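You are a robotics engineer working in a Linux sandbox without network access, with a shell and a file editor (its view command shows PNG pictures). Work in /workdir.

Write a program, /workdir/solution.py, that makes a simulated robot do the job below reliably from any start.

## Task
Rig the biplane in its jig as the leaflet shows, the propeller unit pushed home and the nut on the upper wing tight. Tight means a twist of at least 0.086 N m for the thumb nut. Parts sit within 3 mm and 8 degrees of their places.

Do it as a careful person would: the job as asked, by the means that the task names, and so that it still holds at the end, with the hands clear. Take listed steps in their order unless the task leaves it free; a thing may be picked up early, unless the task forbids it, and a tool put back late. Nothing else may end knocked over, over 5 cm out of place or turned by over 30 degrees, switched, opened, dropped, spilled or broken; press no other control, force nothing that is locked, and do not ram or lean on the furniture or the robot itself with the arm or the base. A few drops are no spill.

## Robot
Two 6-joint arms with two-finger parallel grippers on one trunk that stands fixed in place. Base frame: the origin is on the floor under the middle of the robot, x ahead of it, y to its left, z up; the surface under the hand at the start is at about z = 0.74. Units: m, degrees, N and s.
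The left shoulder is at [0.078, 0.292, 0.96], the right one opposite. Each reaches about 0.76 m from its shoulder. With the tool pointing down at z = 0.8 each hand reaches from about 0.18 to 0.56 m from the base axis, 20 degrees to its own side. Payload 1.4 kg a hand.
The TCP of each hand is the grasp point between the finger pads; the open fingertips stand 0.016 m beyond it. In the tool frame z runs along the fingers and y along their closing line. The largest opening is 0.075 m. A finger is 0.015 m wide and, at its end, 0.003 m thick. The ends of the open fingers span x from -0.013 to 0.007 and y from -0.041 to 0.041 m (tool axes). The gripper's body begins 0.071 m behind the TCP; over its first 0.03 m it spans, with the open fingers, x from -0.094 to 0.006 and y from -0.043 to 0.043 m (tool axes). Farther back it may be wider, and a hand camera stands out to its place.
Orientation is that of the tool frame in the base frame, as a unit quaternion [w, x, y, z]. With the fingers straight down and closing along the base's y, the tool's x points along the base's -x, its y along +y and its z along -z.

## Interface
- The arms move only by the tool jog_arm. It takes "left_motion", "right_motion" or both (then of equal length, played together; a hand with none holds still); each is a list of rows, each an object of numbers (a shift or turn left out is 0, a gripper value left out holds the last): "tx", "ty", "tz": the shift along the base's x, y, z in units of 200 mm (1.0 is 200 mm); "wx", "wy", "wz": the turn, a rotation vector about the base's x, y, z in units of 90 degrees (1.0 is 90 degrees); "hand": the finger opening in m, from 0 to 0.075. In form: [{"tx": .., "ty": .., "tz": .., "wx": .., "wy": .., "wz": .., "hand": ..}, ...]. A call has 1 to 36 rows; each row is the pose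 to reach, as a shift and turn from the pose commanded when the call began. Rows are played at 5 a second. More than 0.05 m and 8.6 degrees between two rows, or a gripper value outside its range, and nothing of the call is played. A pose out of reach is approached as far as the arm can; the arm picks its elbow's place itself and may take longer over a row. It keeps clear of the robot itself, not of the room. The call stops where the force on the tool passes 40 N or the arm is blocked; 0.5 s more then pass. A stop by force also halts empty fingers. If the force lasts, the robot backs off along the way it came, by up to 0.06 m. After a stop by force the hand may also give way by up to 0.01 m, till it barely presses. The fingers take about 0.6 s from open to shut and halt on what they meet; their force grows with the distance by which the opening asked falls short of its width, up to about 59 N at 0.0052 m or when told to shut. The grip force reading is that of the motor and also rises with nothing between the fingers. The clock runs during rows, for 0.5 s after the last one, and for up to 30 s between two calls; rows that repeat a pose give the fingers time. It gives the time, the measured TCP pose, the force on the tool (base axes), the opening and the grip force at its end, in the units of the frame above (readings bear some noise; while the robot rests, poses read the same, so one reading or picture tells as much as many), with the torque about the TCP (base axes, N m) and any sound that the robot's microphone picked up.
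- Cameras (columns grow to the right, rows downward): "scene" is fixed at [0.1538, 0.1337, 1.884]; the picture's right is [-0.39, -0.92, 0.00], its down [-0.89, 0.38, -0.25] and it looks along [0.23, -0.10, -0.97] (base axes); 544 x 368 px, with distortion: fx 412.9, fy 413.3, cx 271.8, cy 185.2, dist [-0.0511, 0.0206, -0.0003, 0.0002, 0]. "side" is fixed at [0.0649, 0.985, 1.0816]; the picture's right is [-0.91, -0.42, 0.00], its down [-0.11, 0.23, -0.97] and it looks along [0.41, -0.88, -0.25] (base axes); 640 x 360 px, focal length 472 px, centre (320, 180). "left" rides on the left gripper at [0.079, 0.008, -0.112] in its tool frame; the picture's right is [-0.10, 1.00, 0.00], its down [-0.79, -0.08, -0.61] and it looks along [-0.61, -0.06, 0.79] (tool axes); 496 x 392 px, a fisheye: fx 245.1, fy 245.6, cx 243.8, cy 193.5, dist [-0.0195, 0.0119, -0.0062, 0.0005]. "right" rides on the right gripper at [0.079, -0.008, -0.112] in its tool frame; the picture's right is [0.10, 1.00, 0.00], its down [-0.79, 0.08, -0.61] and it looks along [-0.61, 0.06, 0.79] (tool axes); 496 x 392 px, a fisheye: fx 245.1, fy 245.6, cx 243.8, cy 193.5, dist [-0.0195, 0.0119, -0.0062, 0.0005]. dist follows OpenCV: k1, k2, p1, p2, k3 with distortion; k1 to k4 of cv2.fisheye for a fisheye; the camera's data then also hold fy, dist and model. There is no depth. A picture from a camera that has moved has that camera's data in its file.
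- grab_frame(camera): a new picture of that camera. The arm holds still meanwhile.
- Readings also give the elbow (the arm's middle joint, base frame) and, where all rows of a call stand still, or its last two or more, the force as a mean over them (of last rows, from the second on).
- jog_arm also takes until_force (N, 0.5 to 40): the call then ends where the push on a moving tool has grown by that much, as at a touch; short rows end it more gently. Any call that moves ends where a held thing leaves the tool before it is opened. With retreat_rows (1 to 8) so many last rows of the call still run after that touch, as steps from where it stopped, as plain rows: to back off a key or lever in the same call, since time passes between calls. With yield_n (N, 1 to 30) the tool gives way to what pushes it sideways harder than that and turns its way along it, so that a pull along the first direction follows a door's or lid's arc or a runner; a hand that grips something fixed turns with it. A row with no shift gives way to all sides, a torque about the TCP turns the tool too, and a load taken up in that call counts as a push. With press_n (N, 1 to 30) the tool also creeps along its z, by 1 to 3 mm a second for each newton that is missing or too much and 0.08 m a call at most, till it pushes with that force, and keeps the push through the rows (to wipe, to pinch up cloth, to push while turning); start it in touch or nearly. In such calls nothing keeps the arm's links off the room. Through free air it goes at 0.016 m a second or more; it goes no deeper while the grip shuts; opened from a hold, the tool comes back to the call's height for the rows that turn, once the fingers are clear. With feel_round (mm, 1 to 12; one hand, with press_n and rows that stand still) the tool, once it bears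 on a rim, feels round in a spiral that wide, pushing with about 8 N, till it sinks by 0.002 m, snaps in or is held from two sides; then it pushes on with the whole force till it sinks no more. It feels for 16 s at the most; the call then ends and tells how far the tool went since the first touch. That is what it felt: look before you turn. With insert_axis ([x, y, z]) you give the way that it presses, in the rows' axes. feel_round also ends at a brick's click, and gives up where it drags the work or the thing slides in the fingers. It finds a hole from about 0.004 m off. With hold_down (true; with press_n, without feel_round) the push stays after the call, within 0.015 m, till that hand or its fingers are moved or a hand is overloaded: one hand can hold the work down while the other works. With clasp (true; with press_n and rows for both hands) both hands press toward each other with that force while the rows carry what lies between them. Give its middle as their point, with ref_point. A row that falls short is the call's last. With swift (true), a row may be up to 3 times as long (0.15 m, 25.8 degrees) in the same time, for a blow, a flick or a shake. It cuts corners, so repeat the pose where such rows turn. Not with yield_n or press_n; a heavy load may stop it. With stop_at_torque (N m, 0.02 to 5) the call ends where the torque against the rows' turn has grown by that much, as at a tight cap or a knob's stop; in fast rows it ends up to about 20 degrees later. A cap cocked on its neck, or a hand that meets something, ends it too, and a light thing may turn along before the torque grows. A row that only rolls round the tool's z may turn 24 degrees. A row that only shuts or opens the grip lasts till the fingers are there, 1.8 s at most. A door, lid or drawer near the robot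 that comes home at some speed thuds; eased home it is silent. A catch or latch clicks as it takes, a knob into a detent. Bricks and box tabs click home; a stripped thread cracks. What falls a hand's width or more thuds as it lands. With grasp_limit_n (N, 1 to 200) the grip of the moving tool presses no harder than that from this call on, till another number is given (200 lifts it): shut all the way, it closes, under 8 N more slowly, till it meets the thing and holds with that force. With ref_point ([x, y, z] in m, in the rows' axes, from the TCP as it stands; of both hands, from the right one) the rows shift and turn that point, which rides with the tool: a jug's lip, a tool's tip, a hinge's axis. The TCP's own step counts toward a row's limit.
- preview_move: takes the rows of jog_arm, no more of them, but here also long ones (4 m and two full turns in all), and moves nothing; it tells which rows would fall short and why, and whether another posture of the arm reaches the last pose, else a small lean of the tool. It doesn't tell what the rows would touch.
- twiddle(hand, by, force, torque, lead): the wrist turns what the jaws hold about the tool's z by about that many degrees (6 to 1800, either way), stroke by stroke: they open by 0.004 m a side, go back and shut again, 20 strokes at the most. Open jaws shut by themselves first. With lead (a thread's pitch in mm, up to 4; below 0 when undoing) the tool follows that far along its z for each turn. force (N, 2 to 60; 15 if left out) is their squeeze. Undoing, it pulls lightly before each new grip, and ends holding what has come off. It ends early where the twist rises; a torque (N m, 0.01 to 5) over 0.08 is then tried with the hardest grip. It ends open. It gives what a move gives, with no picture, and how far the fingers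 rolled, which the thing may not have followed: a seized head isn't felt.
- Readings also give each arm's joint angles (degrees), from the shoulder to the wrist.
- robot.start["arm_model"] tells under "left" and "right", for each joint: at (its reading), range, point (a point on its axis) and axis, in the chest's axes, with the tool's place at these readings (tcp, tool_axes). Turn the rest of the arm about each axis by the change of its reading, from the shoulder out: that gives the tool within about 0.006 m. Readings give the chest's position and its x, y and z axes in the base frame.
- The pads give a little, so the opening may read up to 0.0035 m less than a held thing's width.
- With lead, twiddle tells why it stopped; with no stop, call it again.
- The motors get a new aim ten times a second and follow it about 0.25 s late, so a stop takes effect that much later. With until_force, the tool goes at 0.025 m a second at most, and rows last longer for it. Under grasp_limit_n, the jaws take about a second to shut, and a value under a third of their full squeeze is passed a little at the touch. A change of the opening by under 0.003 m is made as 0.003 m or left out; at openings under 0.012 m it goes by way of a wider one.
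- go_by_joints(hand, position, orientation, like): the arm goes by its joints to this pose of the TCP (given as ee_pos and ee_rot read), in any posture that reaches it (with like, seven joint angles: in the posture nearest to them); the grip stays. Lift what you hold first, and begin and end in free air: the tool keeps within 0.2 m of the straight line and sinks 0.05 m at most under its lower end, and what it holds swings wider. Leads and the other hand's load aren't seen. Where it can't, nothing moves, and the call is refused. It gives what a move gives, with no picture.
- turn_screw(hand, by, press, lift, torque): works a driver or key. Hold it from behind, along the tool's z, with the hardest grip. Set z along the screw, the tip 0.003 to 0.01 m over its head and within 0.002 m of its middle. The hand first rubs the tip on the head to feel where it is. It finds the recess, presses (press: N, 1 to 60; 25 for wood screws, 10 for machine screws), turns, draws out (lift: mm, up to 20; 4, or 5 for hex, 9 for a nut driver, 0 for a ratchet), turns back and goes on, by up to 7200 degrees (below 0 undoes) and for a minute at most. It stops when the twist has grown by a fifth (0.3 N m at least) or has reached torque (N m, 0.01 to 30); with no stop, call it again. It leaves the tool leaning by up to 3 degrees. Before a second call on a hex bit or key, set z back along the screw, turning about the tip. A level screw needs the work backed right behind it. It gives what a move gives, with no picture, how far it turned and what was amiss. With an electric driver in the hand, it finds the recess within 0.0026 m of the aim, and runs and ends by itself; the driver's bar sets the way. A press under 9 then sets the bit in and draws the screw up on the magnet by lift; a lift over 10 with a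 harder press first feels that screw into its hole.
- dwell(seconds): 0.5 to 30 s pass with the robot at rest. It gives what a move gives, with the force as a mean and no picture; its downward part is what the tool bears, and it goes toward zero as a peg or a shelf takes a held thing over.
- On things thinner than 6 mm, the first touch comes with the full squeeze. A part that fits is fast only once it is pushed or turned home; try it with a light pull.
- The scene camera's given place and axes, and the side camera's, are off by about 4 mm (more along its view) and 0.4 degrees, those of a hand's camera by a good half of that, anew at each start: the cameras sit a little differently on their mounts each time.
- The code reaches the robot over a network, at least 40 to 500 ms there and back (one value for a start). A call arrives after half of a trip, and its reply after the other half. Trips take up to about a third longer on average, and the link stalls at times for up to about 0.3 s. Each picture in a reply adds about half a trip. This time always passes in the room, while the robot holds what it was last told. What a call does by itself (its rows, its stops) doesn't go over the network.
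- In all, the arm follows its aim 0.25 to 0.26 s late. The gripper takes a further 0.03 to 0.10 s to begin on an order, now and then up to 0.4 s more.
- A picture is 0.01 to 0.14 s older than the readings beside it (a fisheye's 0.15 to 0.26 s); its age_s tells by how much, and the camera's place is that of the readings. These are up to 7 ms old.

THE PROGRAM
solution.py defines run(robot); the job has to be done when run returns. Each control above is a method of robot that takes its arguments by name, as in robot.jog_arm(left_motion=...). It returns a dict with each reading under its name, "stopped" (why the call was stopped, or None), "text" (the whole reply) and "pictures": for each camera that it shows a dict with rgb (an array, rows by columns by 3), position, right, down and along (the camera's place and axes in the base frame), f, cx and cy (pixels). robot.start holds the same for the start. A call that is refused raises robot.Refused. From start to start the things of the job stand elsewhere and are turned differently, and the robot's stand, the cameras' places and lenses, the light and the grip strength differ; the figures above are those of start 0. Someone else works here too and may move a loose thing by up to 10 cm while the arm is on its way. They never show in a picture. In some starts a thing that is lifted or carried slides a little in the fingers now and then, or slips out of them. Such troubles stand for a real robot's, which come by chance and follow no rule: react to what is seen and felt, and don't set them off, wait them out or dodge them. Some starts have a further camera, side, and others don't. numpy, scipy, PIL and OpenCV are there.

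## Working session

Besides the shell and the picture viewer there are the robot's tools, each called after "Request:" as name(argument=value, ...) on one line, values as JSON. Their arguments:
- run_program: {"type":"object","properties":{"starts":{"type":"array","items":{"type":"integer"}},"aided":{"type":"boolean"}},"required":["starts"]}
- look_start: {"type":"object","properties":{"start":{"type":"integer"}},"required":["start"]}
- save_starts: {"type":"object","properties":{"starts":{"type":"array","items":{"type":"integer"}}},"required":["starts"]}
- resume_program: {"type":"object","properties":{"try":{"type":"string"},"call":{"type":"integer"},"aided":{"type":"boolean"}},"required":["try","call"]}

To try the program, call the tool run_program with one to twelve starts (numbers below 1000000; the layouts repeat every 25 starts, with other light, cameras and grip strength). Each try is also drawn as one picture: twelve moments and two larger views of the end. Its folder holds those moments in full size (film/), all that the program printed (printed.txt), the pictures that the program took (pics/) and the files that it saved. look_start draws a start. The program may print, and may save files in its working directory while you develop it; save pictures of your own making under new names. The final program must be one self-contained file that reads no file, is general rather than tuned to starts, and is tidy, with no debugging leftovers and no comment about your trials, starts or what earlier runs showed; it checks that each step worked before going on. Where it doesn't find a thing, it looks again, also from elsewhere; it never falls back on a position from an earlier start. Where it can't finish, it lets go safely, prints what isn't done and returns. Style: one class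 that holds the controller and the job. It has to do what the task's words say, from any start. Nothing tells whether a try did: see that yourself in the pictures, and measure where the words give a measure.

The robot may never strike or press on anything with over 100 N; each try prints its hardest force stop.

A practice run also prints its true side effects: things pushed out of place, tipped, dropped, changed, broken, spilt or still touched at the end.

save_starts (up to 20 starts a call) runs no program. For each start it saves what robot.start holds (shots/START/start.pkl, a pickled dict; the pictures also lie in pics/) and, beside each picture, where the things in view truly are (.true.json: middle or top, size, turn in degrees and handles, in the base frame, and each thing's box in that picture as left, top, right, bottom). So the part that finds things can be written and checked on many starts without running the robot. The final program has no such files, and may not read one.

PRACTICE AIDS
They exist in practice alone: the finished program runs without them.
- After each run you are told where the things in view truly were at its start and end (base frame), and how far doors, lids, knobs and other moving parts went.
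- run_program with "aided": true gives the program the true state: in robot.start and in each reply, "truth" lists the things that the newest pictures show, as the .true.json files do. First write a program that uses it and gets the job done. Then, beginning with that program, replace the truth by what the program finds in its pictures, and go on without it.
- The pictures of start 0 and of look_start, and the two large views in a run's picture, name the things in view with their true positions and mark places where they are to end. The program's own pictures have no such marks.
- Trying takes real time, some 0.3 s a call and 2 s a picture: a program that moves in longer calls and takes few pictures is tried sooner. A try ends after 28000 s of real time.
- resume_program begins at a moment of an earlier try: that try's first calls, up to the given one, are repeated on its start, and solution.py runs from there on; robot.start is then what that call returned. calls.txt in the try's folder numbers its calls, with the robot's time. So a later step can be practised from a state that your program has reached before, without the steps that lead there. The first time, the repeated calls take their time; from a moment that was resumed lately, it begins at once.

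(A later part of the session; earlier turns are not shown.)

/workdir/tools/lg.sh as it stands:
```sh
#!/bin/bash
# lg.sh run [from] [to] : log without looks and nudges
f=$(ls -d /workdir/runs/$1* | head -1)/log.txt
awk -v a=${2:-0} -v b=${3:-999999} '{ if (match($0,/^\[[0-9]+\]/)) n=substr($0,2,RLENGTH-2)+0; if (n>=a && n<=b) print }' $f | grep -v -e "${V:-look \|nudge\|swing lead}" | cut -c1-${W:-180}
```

```bash
cd /workdir; V='look \|nudge\|refit\|edging\|MARK' tools/lg.sh 037 | cut -c1-150 | head -100
```

```text
[564]     released gaps [-0.23  0.16  4.77] rot [-0.46  0.4  -1.05] doubt 0.49
[564] stance right [ 32.44  54.86 -39.83  71.39  -1.2   13.33]
[573] settle right False [ 0.05  0.2   1.1   0.66  0.45 -0.22] in 6
[574]    off [ 1.47 -1.13  0.09] nut [ 0.02 -0.09  4.49] fus [ 0.3   0.3  -0.19  0.28  0.17  0.02]
[576]    off [-0.35 -0.34 -0.01] nut [ 0.06 -0.05  4.46] fus [ 0.32  0.28 -0.16  0.29  0.16  0.04]
[578] stroke twist 0.037 short [-0.13 -0.14  0.23 -0.13  0.26  0.24] width 18.4 18.4 11.1 [-0.01, -0.06, 0.0]
[581]    off [ 0.56 -1.68  0.  ] nut [-0.31 -0.06  4.32] fus [ 0.17  0.3  -0.07  0.16  0.13  0.02]
[583]    off [-0.1  -0.8  -0.04] nut [-0.44 -0.03  4.2 ] fus [ 0.08  0.32 -0.01  0.08  0.11  0.01]
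[585] stroke twist 0.021 short [-0.14 -0.    0.02  0.01  0.41  0.14] width 19.2 19.2 13.4 [-0.03, 0.0, 0.0]
[588]    off [ 1.07 -1.    0.05] nut [-0.47 -0.03  4.03] fus [0.04 0.34 0.02 0.03 0.08 0.02]
[590]    off [ 0.28  0.03 -0.01] nut [-0.46 -0.    3.98] fus [0.01 0.36 0.04 0.01 0.06 0.02]
[592] stroke twist -0.000 short [-0.18 -0.04  0.03  0.07  0.54  0.01] width 19.2 19.2 9.5 [-0.04, 0.01, 0.01]
[595]    off [ 0.56 -0.8   0.04] nut [-0.42 -0.02  3.9 ] fus [-0.03  0.35  0.03 -0.03  0.05  0.02]
[597] stroke twist 0.013 short [-0.14 -0.13  0.3  -0.12  0.27  0.1 ] width 18.8 18.4 7.6 [-0.05, 0.01, 0.05]
[600]     after 4 gaps [-0.31 -0.03  3.93] rot [-0.47  0.82 -1.06] doubt 0.84
[601]    off [ 0.99 -1.01  0.02] nut [-0.31 -0.02  3.66] fus [-0.08  0.4  -0.06 -0.1   0.02  0.04]
[603]    off [ 0.25  0.07 -0.03] nut [-0.3   0.01  3.6 ] fus [-0.09  0.4  -0.03 -0.1   0.02  0.05]
[605] stroke twist 0.026 short [-0.16  0.02 -0.07  0.19  0.59  0.16] width 19.2 19.2 10.8 [-0.07, -0.05, 0.04]
[608]    off [-0.38 -1.26 -0.01] nut [-0.41 -0.    3.47] fus [-0.07  0.39 -0.01 -0.08  0.01  0.07]
[610]    off [ 1.15 -0.14 -0.01] nut [-0.37  0.08  3.32] fus [-0.07  0.37 -0.01 -0.09 -0.    0.08]
[612] stroke twist 0.007 short [-0.15  0.07 -0.15  0.22  0.5   0.03] width 18.4 18.4 11.3 [-0.05, -0.01, 0.01]
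[615]    off [ 1.56 -0.8   0.04] nut [-0.28  0.12  3.16] fus [-0.09  0.38  0.   -0.1   0.    0.07]
[617]    off [ 0.12  0.89 -0.04] nut [-0.3   0.16  2.98] fus [-0.1   0.38  0.01 -0.11 -0.    0.06]
[619] stroke twist 0.033 short [-0.16  0.06 -0.11  0.3   0.55  0.18] width 19.2 19.2 9.0 [-0.02, -0.05, 0.03]
[622]    off [2.15 0.92 0.03] nut [-0.57  0.13  2.83] fus [-0.08  0.34  0.01 -0.09 -0.01  0.06]
[624]    off [-0.37 -0.07 -0.01] nut [-0.58  0.29  2.73] fus [-0.05  0.33  0.01 -0.06 -0.02  0.07]
[626] stroke twist 0.018 short [-0.24 -0.03  0.07  0.07  0.51  0.11] width 19.2 19.2 10.8 [-0.01, -0.02, 0.02]
[629]     after 8 gaps [-0.54  0.28  2.76] rot [-0.02  0.78 -1.12] doubt 0.93
[630]    off [1.7  0.32 0.04] nut [-0.66  0.29  2.57] fus [-0.04  0.36  0.02 -0.05 -0.01  0.08]
[632]    off [1.15 1.12 0.01] nut [-0.66  0.42  2.51] fus [-0.05  0.33  0.03 -0.05 -0.01  0.08]
[634]    off [-0.54 -0.15 -0.01] nut [-0.69  0.47  2.44] fus [-0.05  0.32  0.03 -0.05 -0.03  0.07]
[636] stroke twist 0.013 short [-0.21 -0.04  0.15  0.02  0.31  0.08] width 18.8 18.0 10.4 [-0.04, -0.05, 0.01]
[639]    off [ 0.57 -1.34  0.01] nut [-0.64  0.47  2.24] fus [-0.05  0.32  0.04 -0.06 -0.03  0.06]
[641]    off [-0.08 -0.32 -0.03] nut [-0.62  0.6   2.11] fus [-0.05  0.32  0.06 -0.05 -0.05  0.06]
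[643] stroke twist 0.034 short [-0.17  0.12 -0.19  0.35  0.33  0.16] width 19.2 19.2 11.0 [0.0, 0.0, 0.05]
[646]    off [ 1.57 -0.78  0.01] nut [-0.38  0.56  1.96] fus [-0.07  0.32  0.04 -0.07 -0.06  0.07]
[648]    off [-0.11 -0.12 -0.04] nut [-0.36  0.64  1.93] fus [-0.08  0.3   0.03 -0.09 -0.08  0.07]
[650] stroke twist 0.015 short [-0.17 -0.02  0.12 -0.07  0.13  0.09] width 18.4 18.4 6.6 [-0.02, -0.04, -0.03]
[653]    off [-0.5  -1.57  0.03] nut [-0.26  0.72  1.79] fus [-0.05  0.27  0.04 -0.06 -0.02  0.08]
[655]    off [0.55 0.57 0.  ] nut [-0.35  0.78  1.73] fus [-0.03  0.27  0.05 -0.04  0.01  0.1 ]
[657] stroke twist 0.001 short [-0.1   0.07 -0.08  0.3   0.36 -0.02] width 19.2 19.2 13.2 [0.0, 0.0, -0.02]
[660]     after 12 gaps [-0.26  0.72  1.81] rot [ 0.37  0.96 -1.19] doubt 0.83
[661]    off [ 0.82 -1.09  0.01] nut [-0.22  0.69  1.7 ] fus [-0.11  0.32 -0.04 -0.13 -0.03  0.1 ]
[663]    off [ 0.29 -0.29 -0.02] nut [-0.12  0.74  1.66] fus [-0.13  0.36 -0.01 -0.14 -0.03  0.1 ]
[665] stroke twist 0.006 short [-0.18  0.05  0.01  0.11  0.1   0.01] width 18.8 18.8 9.9 [-0.03, -0.04, -0.01]
[668]    off [ 1.61 -0.35  0.01] nut [-0.29  0.62  1.4 ] fus [-0.12  0.35  0.01 -0.13 -0.03  0.09]
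[670]    off [ 1.01  0.65 -0.02] nut [-0.31  0.71  1.2 ] fus [-0.1   0.32  0.04 -0.1  -0.03  0.08]
[672] stroke twist 0.037 short [-0.18 -0.06  0.33 -0.19  0.01  0.23] width 18.4 18.0 9.8 [0.04, -0.06, 0.07]
[675]    off [ 1.36 -0.82  0.03] nut [-0.06  0.66  0.96] fus [-0.09  0.3   0.02 -0.1  -0.01  0.1 ]
[677]    off [-0.48  0.31 -0.03] nut [-0.01  0.67  0.73] fus [-0.09  0.29 -0.   -0.1   0.01  0.1 ]
[679] stroke twist -0.005 short [-0.31  0.06 -0.07  0.12  0.09 -0.06] width 19.2 18.0 9.4 [-0.01, 0.0, -0.01]
[682]    off [ 0.18 -1.74  0.  ] nut [-0.12  0.6   0.46] fus [-0.07  0.27  0.01 -0.08 -0.05  0.1 ]
[684]    off [-0.41  0.08 -0.04] nut [-0.08  0.6   0.28] fus [-0.05  0.24  0.03 -0.06 -0.1   0.11]
[686] stroke twist 0.013 short [-0.21  0.    0.04  0.04  0.47  0.1 ] width 19.2 18.0 6.3 [0.03, -0.03, 0.07]
[689]     after 16 gaps [-0.02  0.58  0.3 ] rot [-0.57  0.41 -1.19] doubt 0.96
[690]    off [ 2.08 -0.68  0.02] nut [-0.19  0.65  0.17] fus [-0.07  0.32  0.03 -0.08 -0.09  0.12]
[692]    off [ 0.99  0.34 -0.02] nut [-0.26  0.72  0.1 ] fus [-0.08  0.3   0.07 -0.09 -0.09  0.11]
[694] stroke twist 0.014 short [-0.14  0.14 -0.28  0.44  0.13  0.02] width 19.2 18.0 10.2 [-0.02, 0.05, 0.02]
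[697]    off [ 1.01 -0.9  -0.  ] nut [-0.07  0.78  0.01] fus [-0.07  0.3   0.07 -0.07 -0.1   0.11]
[699]    off [ 0.44 -0.   -0.03] nut [-0.03  0.75 -0.12] fus [-0.05  0.3   0.08 -0.06 -0.11  0.12]
[701] stroke twist -0.013 short [-0.29  0.19  0.   -0.17 -0.09 -0.07] width 0.0 0.0 24.7 [-0.05, 0.01, -0.01]
[704]    off [ 2.31 -0.83  0.02] nut [ 0.02  0.84 -0.18] fus [-0.02  0.27  0.06 -0.03 -0.07  0.14]
[706]    off [ 0.25  0.22 -0.04] nut [-0.04  0.81 -0.13] fus [ 0.    0.26  0.06 -0.01 -0.05  0.15]
[708] stroke twist -0.010 short [-0.31  0.11 -0.26 -0.06 -0.1  -0.07] width 0.0 0.0 31.7 [-0.02, 0.0, 0.0]
[711]    off [ 1.99 -1.07  0.04] nut [-0.02  0.84 -0.18] fus [ 0.03  0.25  0.06  0.01 -0.04  0.15]
[713]    off [-0.34  0.47 -0.04] nut [-0.06  0.88 -0.22] fus [ 0.03  0.24  0.06  0.02 -0.03  0.15]
[715] stroke twist 0.008 short [-0.25  0.04  0.   -0.11 -0.15  0.03] width 0.0 0.0 11.2 [0.03, -0.01, 0.02]
[718]     after 20 gaps [-0.04  0.86 -0.19] rot [-0.77  0.4  -1.19] doubt 0.99
[719]    off [ 1.53 -0.44  0.  ] nut [-0.02  0.86 -0.19] fus [0.04 0.29 0.03 0.03 0.02 0.13]
[721]    off [-0.87 -0.26 -0.05] nut [-0.02  0.85 -0.24] fus [0.05 0.3  0.04 0.04 0.02 0.14]
[723] stroke twist 0.015 short [-0.26  0.08 -0.08 -0.25 -0.13  0.09] width 0.0 0.0 32.1 [-0.01, 0.02, 0.05]
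[726]    off [ 1.93 -0.45  0.01] nut [-0.05  0.99 -0.24] fus [0.05 0.29 0.04 0.04 0.02 0.13]
[728]    off [ 0.37  0.24 -0.04] nut [-0.12  1.02 -0.32] fus [0.06 0.28 0.04 0.05 0.02 0.13]
[730] stroke twist -0.018 short [-0.3   0.2  -0.32 -0.24  0.1  -0.08] width 0.0 0.0 10.5 [-0.08, 0.07, -0.02]
[733]    off [ 1.97 -0.8   0.01] nut [-0.08  0.99 -0.31] fus [0.07 0.27 0.05 0.06 0.03 0.13]
[735]    off [-0.76 -0.62 -0.06] nut [-0.07  1.13 -0.37] fus [0.07 0.27 0.06 0.07 0.02 0.14]
[737] stroke twist -0.015 short [-0.3   0.12 -0.18 -0.21 -0.13 -0.09] width 0.0 0.0 5.8 [-0.04, 0.01, -0.04]
[740]    off [ 0.78 -0.66 -0.02] nut [-0.04  1.23 -0.47] fus [0.08 0.27 0.07 0.07 0.03 0.14]
[742] stroke twist -0.002 short [-0.28  0.03 -0.03 -0.31 -0.16 -0.  ] width 0.0 0.0 11.4 [0.02, 0.03, -0.02]
[745]     after 24 gaps [-0.    1.21 -0.44] rot [-0.37  0.55 -1.18] doubt 1.01
[746]    off [ 1.4  -0.59 -0.01] nut [ 0.05  1.27 -0.47] fus [0.07 0.33 0.03 0.06 0.05 0.13]
[748]    off [-1.3  -0.9  -0.07] nut [ 0.06  1.28 -0.52] fus [0.08 0.32 0.03 0.07 0.05 0.13]
[750]    off [-1.14 -0.81 -0.07] nut [-0.01  1.21 -0.47] fus [0.08 0.31 0.05 0.07 0.04 0.14]
[752]    off [-0.4  -0.22 -0.07] nut [-0.11  1.14 -0.45] fus [0.07 0.31 0.04 0.06 0.04 0.13]
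[754] stroke twist -0.024 short [-0.4   0.06 -0.05  0.13  0.05 -0.18] width 0.0 0.0 11.2 [-0.05, 0.01, 0.0]
[757]    off [ 0.51 -0.91 -0.02] nut [-0.1   1.26 -0.44] fus [0.08 0.3  0.04 0.07 0.04 0.13]
[759] stroke twist -0.017 short [-0.28  0.03 -0.1  -0.24 -0.17 -0.1 ] width 0.0 0.0 10.8 [-0.03, 0.0, 0.02]
[762]    off [ 0.65 -0.57 -0.02] nut [-0.1   1.18 -0.35] fus [0.08 0.29 0.04 0.07 0.04 0.12]
[764] stroke twist -0.005 short [-0.4  -0.19  0.33  0.02  0.02 -0.06] width 0.0 0.0 31.9 [0.03, -0.01, 0.03]
[767]    off [-0.22 -1.55 -0.02] nut [-0.02  1.31 -0.48] fus [0.08 0.28 0.05 0.07 0.03 0.13]
[769]    off [-0.3  -0.19 -0.07] nut [-0.04  1.26 -0.5 ] fus [0.08 0.28 0.04 0.07 0.03 0.12]
[771] stroke twist 0.005 short [-0.46 -0.17  0.33  0.17 -0.05 -0.04] width 0.0 0.0 32.2 [0.05, -0.02, 0.07]
[774]     after 28 gaps [-0.07  0.89 -0.07] rot [-0.46  0.61 -1.34] doubt 0.90
[775]    off [1.31 0.1  0.02] nut [-0.01  0.94 -0.1 ] fus [0.08 0.33 0.   0.06 0.06 0.12]
[777]    off [0.58 0.27 0.03] nut [ 0.06  1.02 -0.13] fus [0.09 0.33 0.02 0.07 0.06 0.12]
[779] stroke twist -0.020 short [-0.36  0.04 -0.12  0.14  0.01 -0.16] width 0.0 0.0 31.6 [0.01, 0.01, -0.04]
[782]    off [0.9  0.24 0.  ] nut [ 0.09  1.07 -0.22] fus [0.09 0.33 0.03 0.08 0.05 0.13]
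[784] stroke twist -0.014 short [-0.35  0.01 -0.03  0.07  0.07 -0.11] width 0.0 0.0 10.4 [-0.03, 0.0, -0.02]
[787]    off [ 0.83 -0.5  -0.05] nut [ 0.02  1.05 -0.3 ] fus [0.09 0.32 0.03 0.08 0.05 0.13]
[789] stroke twist -0.010 short [-0.4  -0.25  0.32 -0.08 -0.08 -0.08] width 0.0 0.0 10.6 [0.01, 0.0, 0.03]
```

```bash
cd /workdir; wc -l src/*.py; cat build.py; cat resume.txt
```

```text
   184 src/a_geometry.py
   262 src/b_models.py
   246 src/c_vision.py
    67 src/d_kit.py
   373 src/e_sense.py
   205 src/f_move.py
   445 src/g_hold.py
    55 src/g_nut.py
   176 src/h_job.py
   155 src/z_dev.py
  2168 total
import glob,sys
src=''.join(open(f).read() for f in sorted(glob.glob('/workdir/src/[a-x]_*.py')))
open('/workdir/lib/core.py','w').write(src)
if len(sys.argv)>1 and sys.argv[1]=='final': open('/workdir/solution.py','w').write(src)
else: open('/workdir/solution.py','w').write(src+open('/workdir/src/z_dev.py').read()+(open(sys.argv[1]).read() if len(sys.argv)>1 else ''))
036_start9 560
```

```bash
cd /workdir; cat src/d_kit.py src/g_nut.py src/h_job.py
```

```text
# --------------------------------------------------------------------- kit

# Where the things are laid out, in mm from the jig, and how loosely (mm, degrees).
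FIXTURES = dict(
    jig=(jig, (0, 0, 0), 8, 1), bench=(bench, (0, 0, 0), 8, 1), rack=(rack, (-70, 305, 0), 8, 1), stand=(stand, (13, -215, 0), 8, 1),
    tray=(tray, (72, -365, 0), 8, 1), leaflet=(leaflet, (245, -20, 0), 25, 3))


def site(centre, spread, yaw, width, slant=0, cost=0, count=2):
    """Where a part can be gripped (mm), the closing line's angle from y, and how far it may slant about y (degrees)."""
    return centre, spread, yaw, count, width, slant, cost


def part(model, paint, ups, sites, symmetry=(Z, 1, False), slack=0, holder=None, home=None):
    """A part: the ways it lies, its grips, its symmetry (axis, count, whether it flips), the tilt that it shrugs off, its holder."""
    return Bag(model=model, paint=paint, ups=ups, sites=sites, symmetry=symmetry, slack=slack, holder=holder, home=home)


def seat(on, at, depth, keys, way=-Z, slack=0, play=0.35, rest=0.8, seesaw=None):
    """A part's seat: on what and where it is, how deep the way in goes, the points that have to meet their mates, the tilt
    that it bears, how well they have to be lined up, how far short of home it may be let go (mm) and, if a push there tips
    the plane, the pivot and two corners of each patch that then rises."""
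    return Bag(on=on, at=np.array(at) * MM, depth=depth * MM, keys=np.array(keys) * MM, way=way, slack=slack, play=play * MM,
               rest=rest * MM, seesaw=seesaw and np.array(seesaw) * MM)


WING_SITES = [site((0, 0, 2), (0, 85, 0), 90, 52, 12)]
STRUT_SITES = [site((0, 0, 42), (3, 0, 12), 0, 3)]
PARTS = {
    "lower wing": part(lower_wing, "red", [Z, -Z], WING_SITES, holder="rack", home=(0, 0, 14.8)),
    "fuselage": part(fuselage, "blue", [(-0.26, 0, 0.97), (-0.17, 0, 0.98), Z, (0, 0.94, 0.3), (0, -0.94, 0.3)],
                     [site((-5, 0, 18), (40, 0, 6), 0, 26)] * 3 + [site((97, 0, 18), (22, 0, 3), 0, 15.6, cost=2)], slack=12),
    "tailplane": part(tailplane, "red", [Z, -Z], [site((0.5, 0, 1.5), (0, 32, 0), 90, 37.5, 18)], holder="rack", home=(162, 0, 14.8)),
    "fin": part(fin, "cream", [Y, -Y], [site((4, 0, 35), (7, 0, 9), 0, 3)], holder="tray", home=(0, -36, 5)),
    "propeller": part(propeller, "orange", [Z, -Z], [site((-10, 0, 1), (4, 0, 5), 0, 22)], (X, 2, False), 12),
    "pylon": part(pylon, "birch", [Z, Y, X], [site((0, 0, 11), (10, 0, 7), 0, 12), site((0, 0, 11), (0, 3, 7), 90, 34, cost=1)], (Z, 2, True), 14),
    "left strut": part(strut, "walnut", [Y], STRUT_SITES, (Z, 2, False), holder="tray", home=(0, 36, 5)),
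    "right strut": part(strut, "walnut", [Y], STRUT_SITES, (Z, 2, False), holder="tray", home=(0, 0, 5)),
    "upper wing": part(upper_wing, "cream", [Z, -Z], WING_SITES, holder="rack", home=(82, 0, 14.8)),
    "nut": part(nut, "yellow", [Z, Y], [site((0, 0, 8.2), (0, 0, 3), 0, 19.6, count=120)], (Z, 120, False), 25),
}
TAIL_SEESAW = [(80, 0, 10), (-48, -3, 28), (38, 3, 28)]
DECKS = [(-42, -6, 32), (-30, 6, 32), (26, -6, 32), (38, 6, 32)]
SEATS = {
    "lower wing": seat("jig", (0, 0, 44.8), 7.8, [(-12, -55, 0), (-12, 55, 0)]),
    "fuselage": seat("lower wing", (0, 0, 4), 5, [(-26, 0, -5), (60, 0, 5)]),
    "tailplane": seat("fuselage", (116, 0, 24.4), 4, [(-13, 0, 0), (13, 0, 0)], slack=3, seesaw=TAIL_SEESAW),
    "fin": seat("fuselage", (116, 0, 15.2), 12, [(-6, 0, 0), (6, 0, 0)], seesaw=TAIL_SEESAW),
    "propeller": seat("fuselage", (-57.9, 0, 13), 14, [(14, -6, 0), (14, 6, 0)], X, play=0.4, rest=3.5),
    "pylon": seat("fuselage", (-4, 0, 28), 35, [(-9, 0, 0), (9, 0, 0)]),
    "left strut": seat("lower wing", (-2, 96, 0), 11, [(-7, 0, 0), (7, 0, 0)], seesaw=[(-2, 60, 0), (-16, -130, 4), (16, -25, 4)] + DECKS),
    "right strut": seat("lower wing", (-2, -96, 0), 11, [(-7, 0, 0), (7, 0, 0)], seesaw=[(-2, -60, 0), (-16, 25, 4), (16, 70, 4)] + DECKS),
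    "upper wing": seat("fuselage", (-4, 0, 50), 13, [(-9, 0, 0), (9, 0, 0), (0, -60, 0), (0, 60, 0)]),
    "nut": seat("fuselage", (-13, 0, 54), 9, [(0, 0, 0)]),
}
TABLE, OPEN, SQUEEZE = 0.74, 0.075, 30
SPINNER, NUT_GRIP, NUT_OPENING, STROKE = -34 * MM * X, 10.6 * MM * Z, 0.032, 110 * DEG
PARKED = np.array([25, -25, 30, 80, 0, 0]) * DEG
DRIFT = np.array([0.08, 0.08, 0.1, 0.2, 0.2, 0.2]) * DEG


def mismatch(seen, expected):
    """How badly tones seen fit tones expected, allowing for light and shade."""
    miss = seen - expected
    return (norm(chroma(miss)) / (0.13 + 0.22 * norm(chroma(expected))))**2 + (miss.mean(-1) / 0.55)**2



    # ---- the nut

    def stroke(self, hand, tool, posture):
        """Postures that turn the tool clockwise round the stud, to both sides of a pose, by the turret and the wrist alone;
        the other joints stay as in a given posture.  Gives them and how far they make the tool tilt or rise."""
        seat, used = self.seat_of("nut"), [0, 3, 4, 5]
        about = lever(apply(seat, NUT_GRIP))
        goals, weights = seat @ turned(Z, np.linspace(0.5, -0.5, 9) * STROKE) @ tool, np.diag([1, 1, 0.1, 0.005, 0.005, 0.03]) @ about
        path = self.reach(hand, goals)
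        path[:, 3] += (path[:, 1:3] - posture[1:3]).sum(1)
        path[:, 1:3] = posture[1:3]
        for _ in range(4):
            frames = self.frames(hand, path)
            misses = np.array([lever(-place[:3, 3]) @ difference(goal, place) for goal, place in zip(goals, frames[:, 6])])
            path[:, used] += (np.linalg.pinv((weights @ screws(frames))[..., used]) @ (misses @ weights.T)[..., None])[..., 0]
        return path, norm(misses @ about.T * [1, 1, 1, 0.03, 0.03, 0.03]).max()

    def stance(self):
        """Chooses a hand and its pose, relative to the nut's seat, at the middle of the turning strokes."""
        seat, terrain, choices = self.seat_of("nut"), self.terrain("nut"), []
        for hand, lean, side in itertools.product(HANDS, np.arange(10, 50, 4) * DEG, np.arange(-30, 31, 15) * DEG):
            x, y, _ = -apply(inverse(seat), self.arms[hand].base[:3, 3])
            beyond = (NUT_GRIP[2] - 3 * MM - 8 * MM * np.sin(lean)) / np.cos(lean)
            tool = pose(NUT_GRIP) @ turned(Z, np.arctan2(y, x) + side) @ turned(Y, np.pi - lean) @ pose((1 * MM, 0, beyond - 16 * MM))
            q = self.reach(hand, seat @ turned(Z, np.array([-0.35, 0, 0.35]) * STROKE) @ tool)
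            if joint_room(q).min() > 2 * DEG:
                path, wobble = self.stroke(hand, tool, q.mean(0))
                if joint_room(path).min() > 4 * DEG and self.fits(hand, path, terrain, 4 * MM, NUT_OPENING, False, 0.5 * MM).all():
                    choices.append((wobble + 0.1 * MM * max(12 - joint_room(q).min() / DEG, 0), hand, tool, q.mean(0)))
        if not choices:
            raise RuntimeError("the nut is out of reach")
        return min(choices, key=lambda choice: choice[0])[1:]

    def turn_nut(self, hand, tool, squeeze):
        """Gives the nut a stroke, with a squeeze at which the fingers slip before the thread is harmed.  Gives the twist met."""
        arm, centre = self.arms[hand], apply(self.seat_of("nut"), NUT_GRIP)
        for _ in range(5):
            self.loosen("nut", six((0.3, 0.3, 0.3), 0.5))
            self.look(hand)
            path, _ = self.stroke(hand, tool, arm.q)
            goal = self.frames(hand, path[0])[6]
            log("   off", (lever(centre - goal[:3, 3]) @ difference(self.where(hand + " tool"), goal))[:3] / MM, "nut", self.gaps("nut")[0] / MM,
                "fus", self.gaps("fuselage").ravel() / MM)
            if self.correct(hand, goal, np.diag([1, 1, 0, 0, 0, 0]) @ lever(centre), 1.2 * MM, (0, 3, 4)):
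                break
        self.send(hand, [arm.command] * 7, 0, grasp_limit_n=squeeze)
        gripped = arm.width
        self.glide(hand, path[1:], learn=False)
        short, rates = path[-1] - arm.q, (path[-1] - path[-2]) / (STROKE / (len(path) - 1))
        twist = (STIFFNESS * short) @ rates
        log("stroke twist %.3f" % twist, "short", short / DEG, "width %.1f %.1f" % (gripped / MM, arm.width / MM), self.robot.last[hand + "_finger_force"], self.robot.last[hand + "_torque"])
        self.send(hand, [arm.q + arm.bias] * 2, NUT_OPENING)
        self.glide(hand, path[-2::-1])
        return twist
    # ---- taking stock

    def lay_out(self, origin):
        """Expects the fixtures and the parts in their holders as they belong round a jig at this pose."""
        for name, (_, place, shift, turn) in FIXTURES.items():
            self.put(name, origin @ pose(np.array(place) * MM), six((shift, shift, 0.1), (0.02, 0.02, turn)))
        for name, part in PARTS.items():
            if part.holder:
                self.put(name, self.where(part.holder) @ pose(np.array(part.home) * MM), six((5, 5, 0.3), (1, 1, 2)))

    def find_bench(self):
        """Finds the bench and its fixtures in the scene camera's picture."""
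        shot, cell = self.shoot("scene"), 0.004
        floor = np.stack(np.meshgrid(np.arange(0, 1.1, cell), np.arange(-1, 1, cell), [TABLE], indexing="ij"), -1)[:, :, 0]
        pixels = project(shot.lens, apply(inverse(self.where("scene")), floor)).astype(np.float32)
        above = chroma(tone(cv2.remap(shot.image, pixels, None, cv2.INTER_LINEAR, borderMode=cv2.BORDER_REPLICATE))).astype(np.float32)
        patch = np.stack(np.meshgrid(np.arange(-0.2, 0.2, cell), np.arange(-0.52, 0.54, cell), [0], indexing="ij"), -1)[:, :, 0]
        results = []
        for turn in np.arange(-20, 21, 2) * DEG:
            self.lay_out(turned(Z, turn))
            hit = cast(self.bodies()[0][:len(self.present)], pose((0, 0, 6)), unit(patch.reshape(-1, 3) - 6 * Z))
            colours = np.where(np.isnan(hit.colour), PAINTS["birch"], hit.colour).reshape(patch.shape)
            _, merit, _, (j, i) = cv2.minMaxLoc(cv2.matchTemplate(above, chroma(tone(colours)).astype(np.float32), cv2.TM_CCOEFF_NORMED))
            results.append((merit, turn, floor[i, j] - patch[0, 0]))
        _, turn, place = max(results, key=lambda result: result[0])
        self.lay_out(pose(place, turn * Z))
        self.balance(shot)
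        self.forget("leaflet")
        for name in sorted(self.present, key=lambda name: name != "bench"):
            self.fit(shot, [name], 0.3)
        self.balance(shot)
        self.find_leaflet(shot)
        gauge = self.slopes("jig")[[0, 1, 5]]
        gain = self.covariance @ gauge.T @ np.linalg.inv(gauge @ self.covariance @ gauge.T)
        self.covariance = self.covariance - 0.9999 * gain @ gauge @ self.covariance
        return shot

    def find_leaflet(self, shot):
        """Finds the leaflet, which stands somewhere behind the jig, by the bench that it hides."""
        self.forget("leaflet")
        hit = self.render(shot, 3)
        usable = (hit.body == self.present.index("bench")) & ~hit.vague
        hidden = np.where(mismatch(hit.seen, tone(hit.colour)) > 1.5, 1.0, -1.0) * usable
        places = self.where("jig") @ pose(self.rng.uniform((0.18, -0.25, 0), (0.33, 0.25, 0), (3000, 3)), self.rng.normal(size=(3000, 1)) * 3 * DEG * Z)
        outlines = project(shot.lens, apply(inverse(self.where("scene")) @ places, self.shapes["leaflet"].corners)) / 3
        merits = []
        for corners in outlines:
            covered = cv2.fillConvexPoly(np.zeros(hit.grid, np.float32), cv2.convexHull(np.int32(16 * corners)), 1, shift=4)
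            merits.append(covered.ravel() @ hidden)
        self.put("leaflet", places[np.argmax(merits)], six((6, 6, 0.1), (0.3, 0.3, 2)))
        self.fit(shot, ["leaflet"])

    def take_stock(self):
        """Finds all things and learns the arms' errors from a few views of the fixtures."""
        for hand in HANDS:
            self.resume(hand, PARKED * [np.sign(self.arms[hand].base[1, 3]), 1, 1, 1, 1, 1])
        shot = self.find_bench()
        for name, part in PARTS.items():
            if not part.holder:
                self.search(shot, name)
        for hand in HANDS:
            self.find_fingers(self.look(hand))
        for hand, fixtures in (("left", ("jig", "rack", "jig", "rack")), ("right", ("jig", "tray", "stand", "tray"))):
            for name, far in zip(fixtures, (0.32, 0.28, 0.24, 0.22)):
                if self.view(hand, self.middle(name), [name, hand + " tool"], distances=(far, far + 0.06)):
                    self.look(hand)
            self.park(hand)

    # ---- the job

    def nearer(self, point):
        """The hands, the one first whose shoulder is nearer to a point."""
        return sorted(HANDS, key=lambda hand: norm(self.arms[hand].base[:3, 3] - point))

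    def inspect(self, name):
        """Has a close look at where a part is believed to be.  Gives whether it is there."""
        for _ in range(3):
            target = self.middle(name)
            hand = next((hand for hand in self.nearer(target) if self.clear(hand) and self.view(hand, target, [name], distances=(0.15, 0.28))), None)
            if hand is None:
                return self.sees(self.look("scene"), name)
            shot = self.look(hand)
            if not self.sees(shot, name):
                if not self.search(shot, name, target):
                    return False
            elif self.doubt(name) < 1.5 * MM:
                return True
        return self.sees(self.look(hand), name)

    def find(self, name):
        """Makes sure where a loose part lies, looking all over the bench if need be."""
        if name in self.present and self.inspect(name):
            return
        self.forget(name)
        for hand in HANDS:
            self.park(hand)
        if self.search(self.look("scene"), name) and self.inspect(name):
            return
        for y, x in itertools.product((0, -0.2, 0.2, -0.38, 0.38), (-0.06, 0.16)):
            self.forget(name)
            target = apply(self.where("jig"), (x, y, 0))
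            hand = self.nearer(target)[0]
            if self.clear(hand) and self.view(hand, target, [hand + " tool"], distances=(0.25, 0.35)):
                if self.search(self.look(hand), name) and self.inspect(name):
                    return
        raise RuntimeError(f"the {name} wasn't found")

    def fit_in(self, hand):
        """Takes the part in a hand to its seat, with the other hand's help, and lets go.  Gives whether it is home."""
        name, other = self.arms[hand].load, OTHER[hand]
        seat = SEATS[name]
        self.note_seat(hand)
        if not self.travel(hand, self.reach(hand, self.aim(hand, seat.depth + 0.012))):
            raise RuntimeError(f"there is no way to the seat of the {name}")
        self.look(hand)
        self.watch(other, name)
        holding = seat.seesaw is not None and self.look_twice(hand) and self.guard(other, name)
        self.checkpoint("ready " + name)
        if not self.insert(hand):
            raise RuntimeError(f"the {name} didn't go in")
        self.checkpoint("inserted " + name)
        self.let_go(hand, six(1, 1.5))
        if holding:
            self.lift(other)
        self.look_twice(hand)
        self.show(name, "released")
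        if name == "propeller" and self.is_within(name, 6 * MM) and self.press(name, SPINNER, 15):
            self.inspect(name)
            self.show(name, "pressed")
        if not self.is_home(name) and not (self.inspect(name) and self.is_home(name, 2.3 * MM)):
            raise RuntimeError(f"the {name} isn't home")
        self.fitted.append(name)
        self.put(name, self.where(name), six(0.2, 0.3), seat.on)
        self.checkpoint("fitted " + name)
        return True

    def mount(self, name):
        """Fits a part, by way of other places if it can't be gripped for that where it lies."""
        for _ in range(7):
            self.find(name)
            carry = self.plan(name)
            if carry is None:
                raise RuntimeError(f"the {name} can't be gripped where it lies")
            hand = HANDS[carry.hand]
            if not self.clear(hand) or not self.take(name, carry):
                continue
            self.checkpoint("taken " + name)
            if carry.spot:
                self.put_down(hand)
                continue
            if self.fit_in(hand):
                return
        raise RuntimeError(f"the {name} couldn't be fitted")

    def make_room(self):
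        """Moves the loose parts that would be in the way later on, or out of reach."""
        for name in (name for name, part in PARTS.items() if not part.holder):
            for _ in range(4):
                self.find(name)
                carry = self.plan(name, early=True)
                if carry is None or not carry.spot:
                    break
                if self.clear(HANDS[carry.hand]) and self.take(name, carry):
                    self.put_down(HANDS[carry.hand])

    def work(self):
        self.take_stock()
        self.checkpoint("stock")
        self.make_room()
        self.checkpoint("room")
        for name in PARTS:
            self.mount(name)


def run(robot):
    Rigger(robot).work()
```

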